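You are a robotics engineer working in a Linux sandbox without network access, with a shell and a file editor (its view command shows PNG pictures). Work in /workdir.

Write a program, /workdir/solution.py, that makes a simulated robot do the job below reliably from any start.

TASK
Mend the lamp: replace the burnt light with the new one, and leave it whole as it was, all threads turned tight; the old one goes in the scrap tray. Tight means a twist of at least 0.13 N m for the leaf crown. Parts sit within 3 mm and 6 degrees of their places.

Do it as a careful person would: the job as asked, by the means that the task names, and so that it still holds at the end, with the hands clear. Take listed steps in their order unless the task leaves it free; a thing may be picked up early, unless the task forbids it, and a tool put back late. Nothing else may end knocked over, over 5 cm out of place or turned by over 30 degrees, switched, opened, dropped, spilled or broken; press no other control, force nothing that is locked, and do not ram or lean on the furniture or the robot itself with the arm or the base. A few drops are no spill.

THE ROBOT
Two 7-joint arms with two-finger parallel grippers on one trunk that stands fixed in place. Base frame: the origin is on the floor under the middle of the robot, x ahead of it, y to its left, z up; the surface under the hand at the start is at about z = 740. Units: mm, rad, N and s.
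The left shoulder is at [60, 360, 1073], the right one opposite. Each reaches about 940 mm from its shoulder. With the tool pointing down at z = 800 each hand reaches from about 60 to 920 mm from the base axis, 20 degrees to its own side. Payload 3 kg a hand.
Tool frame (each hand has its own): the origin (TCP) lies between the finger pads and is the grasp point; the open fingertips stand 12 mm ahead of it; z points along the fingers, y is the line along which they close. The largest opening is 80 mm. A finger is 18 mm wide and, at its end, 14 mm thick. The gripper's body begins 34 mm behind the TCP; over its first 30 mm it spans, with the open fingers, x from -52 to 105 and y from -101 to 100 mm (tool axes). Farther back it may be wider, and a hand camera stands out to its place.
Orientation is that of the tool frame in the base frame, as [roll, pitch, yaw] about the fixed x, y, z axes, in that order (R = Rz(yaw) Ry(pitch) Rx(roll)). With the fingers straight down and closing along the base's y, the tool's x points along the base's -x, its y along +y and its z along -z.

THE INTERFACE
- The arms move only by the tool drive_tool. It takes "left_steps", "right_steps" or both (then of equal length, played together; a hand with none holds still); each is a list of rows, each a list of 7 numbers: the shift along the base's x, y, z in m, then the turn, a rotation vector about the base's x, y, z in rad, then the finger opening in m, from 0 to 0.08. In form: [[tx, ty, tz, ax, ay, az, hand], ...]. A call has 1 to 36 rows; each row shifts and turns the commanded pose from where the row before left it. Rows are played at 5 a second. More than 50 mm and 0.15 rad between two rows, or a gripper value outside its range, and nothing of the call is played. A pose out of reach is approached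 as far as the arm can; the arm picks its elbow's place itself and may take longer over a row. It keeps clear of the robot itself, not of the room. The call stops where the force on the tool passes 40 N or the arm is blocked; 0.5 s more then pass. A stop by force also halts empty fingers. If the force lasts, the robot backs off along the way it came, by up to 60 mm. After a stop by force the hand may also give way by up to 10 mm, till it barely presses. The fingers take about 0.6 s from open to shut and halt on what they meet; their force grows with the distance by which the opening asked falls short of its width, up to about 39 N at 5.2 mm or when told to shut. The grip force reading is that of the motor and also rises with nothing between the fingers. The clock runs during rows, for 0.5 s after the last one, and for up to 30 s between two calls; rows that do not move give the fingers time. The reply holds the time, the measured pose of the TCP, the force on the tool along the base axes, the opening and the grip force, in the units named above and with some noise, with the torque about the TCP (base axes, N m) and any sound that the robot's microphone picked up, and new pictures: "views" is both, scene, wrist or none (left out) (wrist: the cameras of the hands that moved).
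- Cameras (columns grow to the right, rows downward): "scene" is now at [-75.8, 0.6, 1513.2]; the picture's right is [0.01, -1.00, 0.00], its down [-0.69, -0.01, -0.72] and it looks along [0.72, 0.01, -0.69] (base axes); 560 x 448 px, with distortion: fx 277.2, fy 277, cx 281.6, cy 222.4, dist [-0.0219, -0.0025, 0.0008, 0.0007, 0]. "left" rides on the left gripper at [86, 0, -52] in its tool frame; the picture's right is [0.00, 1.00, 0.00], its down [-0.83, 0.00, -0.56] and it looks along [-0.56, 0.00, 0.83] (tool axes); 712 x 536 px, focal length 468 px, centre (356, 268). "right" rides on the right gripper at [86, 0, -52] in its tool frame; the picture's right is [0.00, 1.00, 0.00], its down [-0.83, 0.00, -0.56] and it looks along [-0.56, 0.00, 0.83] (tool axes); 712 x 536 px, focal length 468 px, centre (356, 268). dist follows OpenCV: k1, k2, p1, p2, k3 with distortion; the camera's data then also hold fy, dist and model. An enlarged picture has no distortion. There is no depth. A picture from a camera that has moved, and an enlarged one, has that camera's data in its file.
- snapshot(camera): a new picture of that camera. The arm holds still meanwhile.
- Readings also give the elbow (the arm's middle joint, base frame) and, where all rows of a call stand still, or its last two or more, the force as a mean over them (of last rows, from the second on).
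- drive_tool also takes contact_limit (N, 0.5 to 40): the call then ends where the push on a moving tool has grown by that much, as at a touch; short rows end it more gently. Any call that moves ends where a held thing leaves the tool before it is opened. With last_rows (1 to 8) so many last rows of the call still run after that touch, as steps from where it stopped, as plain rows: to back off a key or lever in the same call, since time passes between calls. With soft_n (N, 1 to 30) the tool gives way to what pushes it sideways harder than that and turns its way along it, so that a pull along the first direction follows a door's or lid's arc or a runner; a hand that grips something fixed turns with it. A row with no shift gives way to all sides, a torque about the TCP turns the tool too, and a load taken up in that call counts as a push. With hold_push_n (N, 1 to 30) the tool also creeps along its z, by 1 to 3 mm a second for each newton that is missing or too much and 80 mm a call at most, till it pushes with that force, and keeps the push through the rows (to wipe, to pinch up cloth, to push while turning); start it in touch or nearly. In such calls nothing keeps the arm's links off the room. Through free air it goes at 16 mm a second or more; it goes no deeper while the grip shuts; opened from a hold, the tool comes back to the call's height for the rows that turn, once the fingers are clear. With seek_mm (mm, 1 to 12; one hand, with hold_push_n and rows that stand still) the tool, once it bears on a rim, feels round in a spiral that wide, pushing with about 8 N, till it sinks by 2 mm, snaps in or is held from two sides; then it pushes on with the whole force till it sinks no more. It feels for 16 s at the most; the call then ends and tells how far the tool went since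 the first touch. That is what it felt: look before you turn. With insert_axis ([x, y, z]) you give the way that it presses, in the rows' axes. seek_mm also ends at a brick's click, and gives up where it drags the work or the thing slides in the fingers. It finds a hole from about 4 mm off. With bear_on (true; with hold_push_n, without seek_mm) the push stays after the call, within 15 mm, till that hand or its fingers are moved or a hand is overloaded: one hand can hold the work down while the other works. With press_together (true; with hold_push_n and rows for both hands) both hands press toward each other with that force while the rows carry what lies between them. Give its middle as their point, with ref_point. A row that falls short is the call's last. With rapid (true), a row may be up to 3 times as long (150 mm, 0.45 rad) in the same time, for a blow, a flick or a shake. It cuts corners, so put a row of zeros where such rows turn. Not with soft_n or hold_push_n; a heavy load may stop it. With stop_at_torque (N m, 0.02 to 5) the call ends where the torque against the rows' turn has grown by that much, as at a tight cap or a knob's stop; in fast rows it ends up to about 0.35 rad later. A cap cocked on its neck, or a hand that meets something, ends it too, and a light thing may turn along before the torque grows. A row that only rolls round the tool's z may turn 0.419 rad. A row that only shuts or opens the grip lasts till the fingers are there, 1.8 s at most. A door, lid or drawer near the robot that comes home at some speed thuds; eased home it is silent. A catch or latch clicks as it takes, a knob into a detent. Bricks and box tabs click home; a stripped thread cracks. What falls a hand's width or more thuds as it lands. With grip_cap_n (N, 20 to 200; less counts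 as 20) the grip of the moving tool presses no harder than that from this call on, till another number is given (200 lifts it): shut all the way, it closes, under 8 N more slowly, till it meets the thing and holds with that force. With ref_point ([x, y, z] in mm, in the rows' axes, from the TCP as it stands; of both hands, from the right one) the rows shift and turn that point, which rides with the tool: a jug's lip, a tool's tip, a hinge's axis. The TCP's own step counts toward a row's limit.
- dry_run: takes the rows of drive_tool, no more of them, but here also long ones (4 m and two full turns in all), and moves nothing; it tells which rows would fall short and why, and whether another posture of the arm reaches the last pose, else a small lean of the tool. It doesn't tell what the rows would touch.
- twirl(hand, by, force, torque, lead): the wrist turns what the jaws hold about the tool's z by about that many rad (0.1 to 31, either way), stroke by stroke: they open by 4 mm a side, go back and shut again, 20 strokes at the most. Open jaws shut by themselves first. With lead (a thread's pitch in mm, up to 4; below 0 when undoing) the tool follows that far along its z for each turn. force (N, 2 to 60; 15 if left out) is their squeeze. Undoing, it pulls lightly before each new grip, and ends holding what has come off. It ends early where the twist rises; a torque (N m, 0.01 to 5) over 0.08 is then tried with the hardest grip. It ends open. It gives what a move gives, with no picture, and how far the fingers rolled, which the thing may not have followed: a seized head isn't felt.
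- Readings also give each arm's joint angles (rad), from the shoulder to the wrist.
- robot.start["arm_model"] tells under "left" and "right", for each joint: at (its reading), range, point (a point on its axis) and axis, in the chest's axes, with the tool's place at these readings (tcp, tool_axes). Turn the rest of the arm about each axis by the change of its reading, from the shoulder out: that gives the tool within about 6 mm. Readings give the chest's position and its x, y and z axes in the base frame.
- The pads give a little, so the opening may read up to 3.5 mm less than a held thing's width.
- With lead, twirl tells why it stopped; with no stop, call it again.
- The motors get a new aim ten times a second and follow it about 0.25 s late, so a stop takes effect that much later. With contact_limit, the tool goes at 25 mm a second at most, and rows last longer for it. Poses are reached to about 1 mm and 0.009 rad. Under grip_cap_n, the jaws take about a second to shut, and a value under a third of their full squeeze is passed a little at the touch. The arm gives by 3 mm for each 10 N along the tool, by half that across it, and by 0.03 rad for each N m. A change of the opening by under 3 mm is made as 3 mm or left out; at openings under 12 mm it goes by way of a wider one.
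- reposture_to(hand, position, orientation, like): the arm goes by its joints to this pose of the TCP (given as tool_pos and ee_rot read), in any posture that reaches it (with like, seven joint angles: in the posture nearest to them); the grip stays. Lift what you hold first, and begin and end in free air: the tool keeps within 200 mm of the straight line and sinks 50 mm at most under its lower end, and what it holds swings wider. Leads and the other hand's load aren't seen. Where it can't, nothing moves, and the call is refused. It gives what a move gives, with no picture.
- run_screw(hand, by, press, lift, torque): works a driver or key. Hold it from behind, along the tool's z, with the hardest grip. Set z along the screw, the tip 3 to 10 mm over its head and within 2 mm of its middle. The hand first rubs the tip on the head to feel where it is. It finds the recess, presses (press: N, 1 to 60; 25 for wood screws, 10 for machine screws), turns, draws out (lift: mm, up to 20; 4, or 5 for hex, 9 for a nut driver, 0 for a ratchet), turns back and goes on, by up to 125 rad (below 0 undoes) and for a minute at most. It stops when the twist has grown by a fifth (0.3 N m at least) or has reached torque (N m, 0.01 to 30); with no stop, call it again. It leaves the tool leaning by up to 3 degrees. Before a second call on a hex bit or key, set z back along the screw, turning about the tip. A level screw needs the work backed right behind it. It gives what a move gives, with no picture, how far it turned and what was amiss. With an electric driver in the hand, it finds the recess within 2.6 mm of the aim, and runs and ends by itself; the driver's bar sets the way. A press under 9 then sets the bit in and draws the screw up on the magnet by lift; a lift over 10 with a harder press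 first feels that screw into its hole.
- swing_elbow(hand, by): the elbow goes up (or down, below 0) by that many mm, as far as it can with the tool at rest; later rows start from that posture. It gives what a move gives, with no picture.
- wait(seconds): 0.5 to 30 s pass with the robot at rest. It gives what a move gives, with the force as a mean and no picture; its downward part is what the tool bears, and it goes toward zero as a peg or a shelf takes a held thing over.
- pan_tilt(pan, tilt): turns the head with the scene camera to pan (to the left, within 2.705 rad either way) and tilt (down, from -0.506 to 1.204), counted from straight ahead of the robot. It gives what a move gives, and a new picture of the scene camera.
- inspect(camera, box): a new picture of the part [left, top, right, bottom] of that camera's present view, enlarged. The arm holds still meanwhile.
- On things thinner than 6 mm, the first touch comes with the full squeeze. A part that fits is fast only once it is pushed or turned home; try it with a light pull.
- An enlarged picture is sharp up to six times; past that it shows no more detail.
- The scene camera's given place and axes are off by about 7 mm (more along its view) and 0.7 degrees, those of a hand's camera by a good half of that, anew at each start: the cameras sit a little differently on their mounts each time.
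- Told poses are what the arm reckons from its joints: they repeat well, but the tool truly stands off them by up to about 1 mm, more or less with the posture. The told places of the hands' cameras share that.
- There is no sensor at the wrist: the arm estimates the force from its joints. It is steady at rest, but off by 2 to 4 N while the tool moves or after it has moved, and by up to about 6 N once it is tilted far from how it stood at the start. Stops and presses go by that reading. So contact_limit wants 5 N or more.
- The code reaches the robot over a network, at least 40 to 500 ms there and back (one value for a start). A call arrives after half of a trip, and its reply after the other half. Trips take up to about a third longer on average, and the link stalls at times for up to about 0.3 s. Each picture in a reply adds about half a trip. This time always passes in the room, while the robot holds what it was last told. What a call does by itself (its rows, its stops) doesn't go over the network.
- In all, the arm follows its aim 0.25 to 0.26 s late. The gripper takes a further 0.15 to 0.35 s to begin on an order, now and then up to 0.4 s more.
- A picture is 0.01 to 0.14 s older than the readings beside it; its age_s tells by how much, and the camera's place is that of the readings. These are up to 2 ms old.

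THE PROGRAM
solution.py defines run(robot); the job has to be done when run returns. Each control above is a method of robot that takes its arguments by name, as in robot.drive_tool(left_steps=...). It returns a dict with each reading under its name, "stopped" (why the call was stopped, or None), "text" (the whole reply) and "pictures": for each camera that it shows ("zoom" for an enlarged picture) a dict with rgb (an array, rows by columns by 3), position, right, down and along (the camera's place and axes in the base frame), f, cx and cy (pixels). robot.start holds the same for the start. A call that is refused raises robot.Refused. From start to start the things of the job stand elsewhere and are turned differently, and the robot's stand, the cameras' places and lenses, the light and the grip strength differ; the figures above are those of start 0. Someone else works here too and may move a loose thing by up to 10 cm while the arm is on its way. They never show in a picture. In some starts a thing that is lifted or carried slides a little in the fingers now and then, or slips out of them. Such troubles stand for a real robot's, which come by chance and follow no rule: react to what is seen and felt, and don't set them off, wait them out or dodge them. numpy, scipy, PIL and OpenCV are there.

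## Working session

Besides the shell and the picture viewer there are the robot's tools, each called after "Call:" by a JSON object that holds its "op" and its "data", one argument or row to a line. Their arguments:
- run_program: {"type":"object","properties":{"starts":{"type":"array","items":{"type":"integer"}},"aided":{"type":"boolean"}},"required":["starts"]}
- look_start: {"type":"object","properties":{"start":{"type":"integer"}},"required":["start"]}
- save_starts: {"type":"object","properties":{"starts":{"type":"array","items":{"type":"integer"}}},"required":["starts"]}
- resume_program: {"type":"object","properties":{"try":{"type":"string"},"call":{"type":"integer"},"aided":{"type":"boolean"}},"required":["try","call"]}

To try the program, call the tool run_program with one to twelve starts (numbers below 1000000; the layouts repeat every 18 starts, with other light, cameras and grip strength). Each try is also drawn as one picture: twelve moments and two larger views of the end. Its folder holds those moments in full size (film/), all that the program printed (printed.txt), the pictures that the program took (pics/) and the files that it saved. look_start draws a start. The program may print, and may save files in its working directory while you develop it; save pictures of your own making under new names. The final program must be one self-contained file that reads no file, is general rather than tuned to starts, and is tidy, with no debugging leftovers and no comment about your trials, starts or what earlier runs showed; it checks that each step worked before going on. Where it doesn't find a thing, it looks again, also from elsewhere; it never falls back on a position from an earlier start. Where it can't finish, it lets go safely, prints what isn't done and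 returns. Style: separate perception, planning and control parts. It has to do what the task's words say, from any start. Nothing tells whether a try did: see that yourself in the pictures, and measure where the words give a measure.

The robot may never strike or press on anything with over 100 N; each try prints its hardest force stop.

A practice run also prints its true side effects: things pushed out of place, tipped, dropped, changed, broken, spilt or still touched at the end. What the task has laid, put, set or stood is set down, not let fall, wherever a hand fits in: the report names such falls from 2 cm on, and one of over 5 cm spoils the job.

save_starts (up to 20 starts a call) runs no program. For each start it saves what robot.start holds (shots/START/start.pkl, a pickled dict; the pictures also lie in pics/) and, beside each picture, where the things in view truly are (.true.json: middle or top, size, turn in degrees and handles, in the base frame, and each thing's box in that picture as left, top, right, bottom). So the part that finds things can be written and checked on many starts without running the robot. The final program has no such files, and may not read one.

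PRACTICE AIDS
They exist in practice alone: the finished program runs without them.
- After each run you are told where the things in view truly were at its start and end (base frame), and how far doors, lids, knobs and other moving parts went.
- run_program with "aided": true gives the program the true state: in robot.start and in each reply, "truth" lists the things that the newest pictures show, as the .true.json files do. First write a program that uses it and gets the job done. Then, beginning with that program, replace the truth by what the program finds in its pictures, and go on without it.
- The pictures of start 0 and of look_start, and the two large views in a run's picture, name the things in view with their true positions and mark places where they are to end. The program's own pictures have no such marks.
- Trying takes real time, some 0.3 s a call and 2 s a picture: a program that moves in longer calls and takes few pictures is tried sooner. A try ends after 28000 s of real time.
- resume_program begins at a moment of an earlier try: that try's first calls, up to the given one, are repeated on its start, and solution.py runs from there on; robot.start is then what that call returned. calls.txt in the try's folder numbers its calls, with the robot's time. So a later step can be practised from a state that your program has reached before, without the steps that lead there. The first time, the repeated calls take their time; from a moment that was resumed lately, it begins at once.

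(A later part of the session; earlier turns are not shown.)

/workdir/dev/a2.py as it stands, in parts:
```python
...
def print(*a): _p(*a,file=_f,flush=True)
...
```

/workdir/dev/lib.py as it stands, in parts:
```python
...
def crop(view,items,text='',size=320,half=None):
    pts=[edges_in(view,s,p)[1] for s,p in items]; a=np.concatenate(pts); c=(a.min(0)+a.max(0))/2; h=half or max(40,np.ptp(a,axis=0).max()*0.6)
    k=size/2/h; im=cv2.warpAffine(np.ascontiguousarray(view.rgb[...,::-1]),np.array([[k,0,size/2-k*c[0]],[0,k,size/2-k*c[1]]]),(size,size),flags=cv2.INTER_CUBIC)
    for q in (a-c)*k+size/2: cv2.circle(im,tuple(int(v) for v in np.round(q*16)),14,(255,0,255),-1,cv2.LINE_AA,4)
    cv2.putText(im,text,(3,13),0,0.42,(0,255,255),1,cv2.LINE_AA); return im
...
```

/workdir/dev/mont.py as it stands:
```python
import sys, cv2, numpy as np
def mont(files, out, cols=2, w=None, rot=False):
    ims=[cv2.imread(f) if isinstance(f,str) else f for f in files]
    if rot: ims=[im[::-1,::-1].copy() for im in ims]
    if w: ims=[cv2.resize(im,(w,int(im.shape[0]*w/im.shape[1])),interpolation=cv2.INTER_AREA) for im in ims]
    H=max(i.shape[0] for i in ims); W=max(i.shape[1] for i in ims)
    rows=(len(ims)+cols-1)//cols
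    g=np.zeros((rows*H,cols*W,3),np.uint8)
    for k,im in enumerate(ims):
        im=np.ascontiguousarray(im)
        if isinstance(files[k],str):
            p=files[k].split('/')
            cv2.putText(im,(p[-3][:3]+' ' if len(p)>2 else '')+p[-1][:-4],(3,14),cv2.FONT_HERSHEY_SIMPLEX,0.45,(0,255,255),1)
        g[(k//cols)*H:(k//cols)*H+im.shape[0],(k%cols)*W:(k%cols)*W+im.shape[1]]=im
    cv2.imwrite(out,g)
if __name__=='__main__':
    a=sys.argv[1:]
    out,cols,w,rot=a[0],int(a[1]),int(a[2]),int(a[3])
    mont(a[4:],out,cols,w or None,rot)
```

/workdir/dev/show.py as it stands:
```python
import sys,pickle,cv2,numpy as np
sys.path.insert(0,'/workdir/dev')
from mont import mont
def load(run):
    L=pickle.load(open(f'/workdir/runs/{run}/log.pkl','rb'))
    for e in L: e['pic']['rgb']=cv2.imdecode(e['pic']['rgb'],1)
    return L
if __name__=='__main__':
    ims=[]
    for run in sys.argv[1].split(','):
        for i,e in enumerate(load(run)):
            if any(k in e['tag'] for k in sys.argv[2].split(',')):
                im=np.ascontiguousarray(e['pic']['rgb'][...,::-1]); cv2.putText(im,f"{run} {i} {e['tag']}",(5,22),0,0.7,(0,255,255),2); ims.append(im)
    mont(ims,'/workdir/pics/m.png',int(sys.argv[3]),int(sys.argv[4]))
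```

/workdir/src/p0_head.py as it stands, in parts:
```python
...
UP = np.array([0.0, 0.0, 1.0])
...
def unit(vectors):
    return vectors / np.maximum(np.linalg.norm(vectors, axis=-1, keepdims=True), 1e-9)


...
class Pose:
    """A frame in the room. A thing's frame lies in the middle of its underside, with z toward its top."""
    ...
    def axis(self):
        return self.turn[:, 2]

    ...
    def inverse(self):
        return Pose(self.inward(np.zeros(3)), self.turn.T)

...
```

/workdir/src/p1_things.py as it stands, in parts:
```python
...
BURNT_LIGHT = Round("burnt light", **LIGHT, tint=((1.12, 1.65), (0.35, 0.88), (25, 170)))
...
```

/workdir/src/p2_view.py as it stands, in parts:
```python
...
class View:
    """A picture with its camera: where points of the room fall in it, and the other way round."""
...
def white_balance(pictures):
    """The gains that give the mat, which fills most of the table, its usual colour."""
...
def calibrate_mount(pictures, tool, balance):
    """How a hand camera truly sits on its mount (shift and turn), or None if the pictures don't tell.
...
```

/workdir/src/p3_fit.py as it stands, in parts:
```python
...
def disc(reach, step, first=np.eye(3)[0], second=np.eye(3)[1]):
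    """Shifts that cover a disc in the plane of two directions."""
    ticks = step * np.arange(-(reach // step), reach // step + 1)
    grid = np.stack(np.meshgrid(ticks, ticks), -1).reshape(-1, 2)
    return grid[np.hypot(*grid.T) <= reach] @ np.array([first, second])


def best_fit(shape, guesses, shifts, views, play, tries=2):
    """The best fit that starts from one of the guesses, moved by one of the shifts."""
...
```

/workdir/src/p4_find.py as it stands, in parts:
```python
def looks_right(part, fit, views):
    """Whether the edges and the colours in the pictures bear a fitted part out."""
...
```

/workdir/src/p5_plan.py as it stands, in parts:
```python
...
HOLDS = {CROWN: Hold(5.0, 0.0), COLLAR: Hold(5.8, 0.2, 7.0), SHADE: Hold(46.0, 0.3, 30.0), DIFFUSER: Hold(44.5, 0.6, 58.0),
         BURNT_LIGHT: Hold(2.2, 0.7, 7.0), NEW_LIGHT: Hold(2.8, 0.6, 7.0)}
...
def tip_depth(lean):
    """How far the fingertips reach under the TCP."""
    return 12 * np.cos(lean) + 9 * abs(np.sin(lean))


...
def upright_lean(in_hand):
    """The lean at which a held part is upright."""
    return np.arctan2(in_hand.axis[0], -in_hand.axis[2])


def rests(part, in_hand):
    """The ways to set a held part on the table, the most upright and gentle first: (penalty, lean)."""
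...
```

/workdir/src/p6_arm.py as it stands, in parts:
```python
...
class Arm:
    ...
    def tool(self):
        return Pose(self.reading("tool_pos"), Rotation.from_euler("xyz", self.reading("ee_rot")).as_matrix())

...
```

```bash
cd /workdir && sed -n 110,121p src/p7*.py; sed -n 173,209p src/p2_view.py; grep -n -A14 "^def rests" src/p5_plan.py; grep -n -A14 "^def pull_postures" src/p5_plan.py; sed -n 221,232p src/p7*.py; sed -n 1,50p runs/058_start353/calls.txt | tr '\n' ';'
```

```text
            self.calibrate(arm, arm.reach.shoulder + 680 * heading(arm.reach.radial(self.world.foot.place)))

    def calibrate(self, arm, place):
        """Calibrate a hand's camera over the mat around a place; the views that this took."""
        pictures = [arm.first_picture]
        for posture in calibration_postures(arm.reach, place):
            self.travel(arm, posture)
            pictures.append(arm.picture())
        arm.balance = white_balance(pictures)
        arm.mount = first([calibrate_mount(pictures, arm.tool, arm.balance)], f"the {arm.side} camera couldn't be calibrated")
        return [View(picture, arm.mount, arm.balance) for picture in pictures]

def fingertip_rows(views, tips):
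    """The rows at which the edges of the open fingertips show, near where the last view expects those points."""
    pixels, steps = views[-1].project(tips), np.arange(-25, 25, 0.25)
    colours = np.median([view.colours(pixels[:, None] + steps[:, None] * [0, 1] + [aside, 0])
                         for view in views for aside in range(-8, 9, 2)], 0)
    return pixels[:, 1] + steps[4:-4][np.linalg.norm(colours[:, 8:] - colours[:, :-8], axis=-1).argmax(1)]


def calibrate_mount(pictures, tool, balance):
    """How a hand camera truly sits on its mount (shift and turn), or None if the pictures don't tell.

    The same spots of the flat mat must come out at the same place from every posture of the hand,
    and the fingertips must show where they are. The tool's pose is that of the last picture.
    """
    pairs, tips = match_mat([View(picture, balance=balance) for picture in pictures]), tool.outward(FINGERTIPS)
    if len({index for pair in pairs for index in pair[:2]}) < 4:
        return None

    def views_for(unknown):
        return [View(picture, unknown[:6]) for picture in pictures]

    def misses(unknown, rows):
        views = views_for(unknown)

        def spot(view, pixels):
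            near = view.on_level(pixels, TABLE_Z)[:, :2] - views[1].position[:2]
            return view.on_level(pixels, TABLE_Z + unknown[6] + near @ unknown[7:])[:, :2]

        gaps = [(spot(views[a], first) - spot(views[b], second)).ravel() for a, b, first, second in pairs]
        if rows is not None:
            gaps.append(80 * (views[-1].project(tips)[:, 1] - rows).mean(keepdims=True))
        return np.concatenate(gaps + [unknown * [0.05, 0.05, 0.05, 30, 30, 30, 1.0, 300, 300]])

    solve = partial(least_squares, misses, loss="soft_l1", f_scale=0.4, x_scale=[1] * 3 + [0.003] * 3 + [1] + [0.003] * 2)
    rough = solve(np.zeros(9), args=(None,)).x      # the mount, then the mat's height and slope
    fit = solve(rough, args=(fingertip_rows(views_for(rough), tips),))
    return fit.x[:6] if np.median(np.abs(fit.fun)) < 0.7 else None
333:def rests(part, in_hand):
334-    """The ways to set a held part on the table, the most upright and gentle first: (penalty, lean)."""
335-    for fall, quarters, short in itertools.product((0, 8), (0, 1, -1, 2), (0, 0.1, 0.2, 0.3)):
336-        lean = wrapped(upright_lean(in_hand) + quarters * np.pi / 2)
337-        lean -= short * np.sign(lean)
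338-        if -0.85 < lean < 1.05 and short < (0.25 if quarters else 0.35):
339-            pose = tool_pose(posture_at((0, 0, 0), 0, lean)) @ in_hand
340-            if -pose.outward(part.skin)[:, 2].min() > hand_depth(lean) + 1 - fall:
341-                yield 6 * abs(quarters) + 8 * short + 2 * fall, lean
342-
343-
344-def repeats(posture, misses):
345-    """How many of the postures that missed were like this one."""
346-    return sum(np.linalg.norm((posture - miss) * [1, 1, 1, 50, 0]) < 25 for miss in misses)
347-
530:def pull_postures(puller, holder, world):
531-    """Pairs of postures, the easiest first: one hand around the burnt light, and the other holding the foot down."""
532-    rod, cloud, options = world.rod, world.cloud(), []
533-    for turn, lean in itertools.product(np.arange(-2.2, 0.1, 0.1), (0.72, 0.8)):
534-        way = puller.radial(rod.place) + turn * puller.sign
535-        pull = puller.unwound(posture_at(rod.at(HOLDS[BURNT_LIGHT].tips + tip_depth(lean)) - 3 * heading(way), way, lean))
536-        if (puller.allows(pull, 12) and puller.allows(hovering(pull, world), 12)
537-                and puller.clearance(pull, opening_for(BURNT_LIGHT), cloud) > 1):
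538-            presses = itertools.islice(press_postures(holder, pull, world), 1)
539-            options += [(cost + turn ** 2 + 3 * lean, pull, press) for cost, press in presses]
540-    return [option[1:] for option in sorted(options, key=lambda option: option[0])]
541-
542-
543-def lookouts(reach, place, height, slant, cloud):
544-    """Free postures from which the camera, at that height over a place or higher, has it well in view.
        return pose

    def grasp(self, arm, part):
        in_hand = arm.tool.inverse() @ self.world.parts[part]
        arm.set_opening(0)
        if not 0.7 < arm.gap / (2 * part.radius) < 1.1:
            self.world.lose(part)
            raise Setback(f"the fingers didn't shut on the {part.name}")
        del self.world.parts[part]
        self.fallen.discard(part)
        arm.load = part, between_pads(in_hand)

1 0.3 s dry_run;2 4.3 s drive_tool;3 4.6 s dry_run;4 8.7 s drive_tool;5 10.1 s pan_tilt;6 10.9 s dry_run;7 15.1 s drive_tool;8 15.4 s snapshot;9 15.9 s dry_run;10 19.6 s drive_tool;11 19.9 s snapshot;12 20.4 s dry_run;13 24.0 s drive_tool;14 24.3 s snapshot;15 24.8 s dry_run;16 26.8 s drive_tool;17 27.1 s snapshot;18 27.6 s dry_run;19 30.1 s drive_tool;20 30.4 s snapshot;21 36.5 s dry_run;22 41.2 s drive_tool;23 41.6 s dry_run;24 45.3 s drive_tool;25 45.6 s snapshot;26 46.1 s dry_run;27 49.8 s drive_tool;28 50.1 s snapshot;29 50.6 s dry_run;30 54.2 s drive_tool;31 54.5 s snapshot;32 55.0 s dry_run;33 57.1 s drive_tool;34 57.5 s snapshot;35 58.0 s dry_run;36 60.5 s drive_tool;37 60.8 s snapshot;38 62.7 s dry_run;39 65.0 s drive_tool;40 65.3 s snapshot;41 66.4 s dry_run;42 69.2 s drive_tool;43 69.5 s snapshot;44 70.0 s dry_run;45 71.8 s drive_tool;46 72.1 s snapshot;47 75.2 s drive_tool;48 75.7 s dry_run;49 79.3 s drive_tool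;50 79.7 s snapshot;
```

```bash
cd /workdir && grep -n -A8 "^def between_pads" src/*.py; cat > dev/t_353.py <<'E'
from lib import *
import json
P='runs/058_start353/pics/'
def pic(n):
    d=json.load(open(P+n+'_left.json')); d['rgb']=cv2.imread(P+n+'_left.png')[...,::-1].copy(); return d
def tool_of(d):
    C=np.array([d['right'],d['down'],d['along']]).T
    s=json.load(open(P+'000_left.json')); C0=np.array([s['right'],s['down'],s['along']]).T
    M=np.diag([-1,1,-1.]).T@C0
    R=C@np.linalg.inv(M); U,_,V=np.linalg.svd(R); R=U@V
    return Pose(np.array(d['position'])-R@[86,0,-52],R)
cal=[pic(n) for n in('000','031','035','038','042','046')]
bal=white_balance(cal); mount=calibrate_mount(cal,tool_of(cal[-1]),bal); print(mount,bal)
def stories(part,pose,tool,view,resting=False):
    across = unit(np.cross(tool.turn[:, 1], UP))
    play = partial(leeway, axes=np.stack([across, tool.turn[:, 1], UP], 1))
    turned = [pose.turned(angle * tool.turn[:, 1], tool.place) for angle in np.linspace(-0.48, 0.48, 17)]
    put = play((0.1, 0.3, 0.7), (0.003, 0.006, 0.003))
    slides = np.arange(-np.clip(part.height - 19, 14, 26), 8, 0.5)[:, None] * UP
    S = [(1.0, [pose], np.zeros((1, 3)), put),(1.15, turned, slides, play((0.2, 0.5, 3), (0.01, 0.04, 0.01))),(1.25, turned, disc(14, 1.0, across, UP), play((3, 1, 3), (0.01, 0.05, 0.01)))]
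    return [(best_fit(part, g, s, [view], give, min(len(g), 4)), d) for d, g, s, give in S]
ims=[]; inh=None
for n in('241','245'):
    d=pic(n); v=View(d,mount,bal); T=tool_of(d); print(n,T.place,np.degrees(np.arccos(-T.axis[2])))
    if inh is None:
        lean=np.arccos(-T.axis[2]); h=unit(T.axis*[1,1,0])
        inh=T.inverse()@Pose(T.place+3*h-(HOLDS[BURNT_LIGHT].tips+tip_depth(lean))*UP)
    pose=T@inh; v.known={BURNT_LIGHT:pose}
    F=stories(BURNT_LIGHT,pose,T,v)
    for f,dd in F:
        print('  ',dd,round(f.support),round(f.agreement,2),round((f.support+100)/dd),f.pose.place-T.place,round(np.degrees(f.pose.tilt)),f.pose.axis,looks_right(BURNT_LIGHT,f,[v]))
        ims.append(crop(v,[(BURNT_LIGHT,f.pose)],n,420,95))
    f,_=max(F,key=lambda e:(e[0].support+100)/e[1]); inh=T.inverse()@f.pose
    print('  upright lean',upright_lean(inh),list(rests(BURNT_LIGHT,inh)))
mont(ims,'pics/m.png',3)
E
python dev/t_353.py
```

```text
src/p5_plan.py:316:def between_pads(in_hand):
src/p5_plan.py-317-    """A part's pose in the tool's frame, once the pads have centred and squared it."""
src/p5_plan.py-318-    return Pose(in_hand.place * [1, 0, 1], turn_by(swing(in_hand.axis, unit(in_hand.axis * [1, 0, 1]))) @ in_hand.turn)
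src/p5_plan.py-319-
src/p5_plan.py-320-
src/p5_plan.py-321-def at_rest(part, pose):
src/p5_plan.py-322-    """The pose that a part rocks into when it is let go, bearing on its lowest point."""
src/p5_plan.py-323-    skin = pose.outward(part.skin)
src/p5_plan.py-324-    axis = np.sign(pose.axis[2]) * UP if np.sin(pose.tilt) < 0.5 else unit(pose.axis * [1, 1, 0])
[-1.48 -2.45 -9.74 -0.01  0.   -0.  ] [0.98 1.02 1.06]
241 [784.8   13.53 888.82] 41.20849170246768
   1.0 76 0.71 176 [  0.23  -3.17 -17.82] 0 [ 0.   -0.01  1.  ] True
   1.15 78 0.73 154 [  0.23  -3.57 -17.09] 0 [0. 0. 1.] True
   1.25 77 0.72 141 [  0.21  -3.42 -17.2 ] 0 [ 0.   -0.01  1.  ] True
  upright lean 0.7244156816215102 [(0, np.float64(0.7244156816215099)), (0.8, np.float64(0.62441568162151)), (1.6, np.float64(0.52441568162151)), (2.4, np.float64(0.42441568162150994)), (16, np.float64(0.7244156816215099)), (16.8, np.float64(0.62441568162151)), (17.6, np.float64(0.52441568162151)), (18.4, np.float64(0.42441568162150994)), (23.6, np.float64(-0.6463806451733867))]
245 [ 795.13 -121.87  801.17] 41.502490340278065
   1.0 89 0.79 189 [  2.88  -1.66 -17.71] 0 [ 0. -0.  1.] True
   1.15 89 0.8 164 [  2.85  -1.67 -17.6 ] 1 [ 0.01 -0.    1.  ] True
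   1.25 89 0.8 151 [  2.87  -1.66 -17.52] 1 [ 0.01 -0.01  1.  ] True
  upright lean 0.7285548659863806 [(0, np.float64(0.7285548659863808)), (0.8, np.float64(0.6285548659863808)), (1.6, np.float64(0.5285548659863808)), (2.4, np.float64(0.42855486598638076)), (16, np.float64(0.7285548659863808)), (16.8, np.float64(0.6285548659863808)), (17.6, np.float64(0.5285548659863808)), (18.4, np.float64(0.42855486598638076)), (23.6, np.float64(-0.6422414608085159))]
```

View /workdir/pics/m.png

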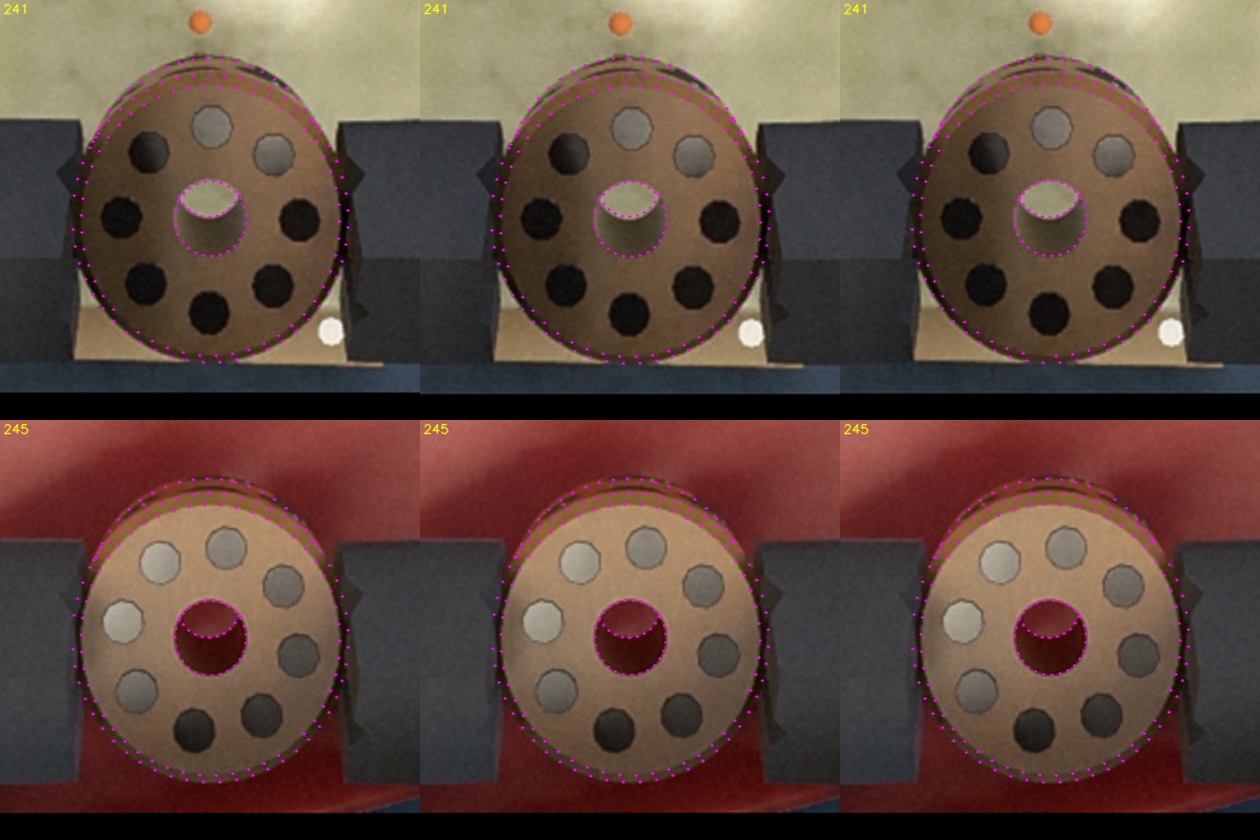

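```bash
cd /workdir && cmp solution.py runs/058_start353/solution.py && cmp solution.py backup/solution_056.py && echo "final = tested"; grep -H "setback" runs/056_*/printed.txt runs/058_*/printed.txt | sed 's#runs/##; s#/printed.txt##'; cat runs/056_*/printed.txt runs/058_*/printed.txt | grep -c "^done"
```

```text
final = tested
056_start346:setback: the fingers didn't shut on the new light
056_start347:setback: the citrine shade isn't where it was
056_start348:setback: the brass collar slipped out of the hand
058_start353:setback: the burnt light isn't where it was
058_start353:setback: the citrine shade isn't where it was
058_start354:setback: the citrine shade isn't where it was
058_start356:setback: the citrine shade slipped out of the hand
058_start356:setback: the citrine shade took something along
058_start356:setback: the brass collar slipped out of the hand
058_start356:setback: the brass collar slipped out of the hand
058_start356:setback: the brass collar isn't where it was
058_start359:setback: the new light isn't where it was
058_start363:setback: the frosted diffuser isn't where it was
24
```

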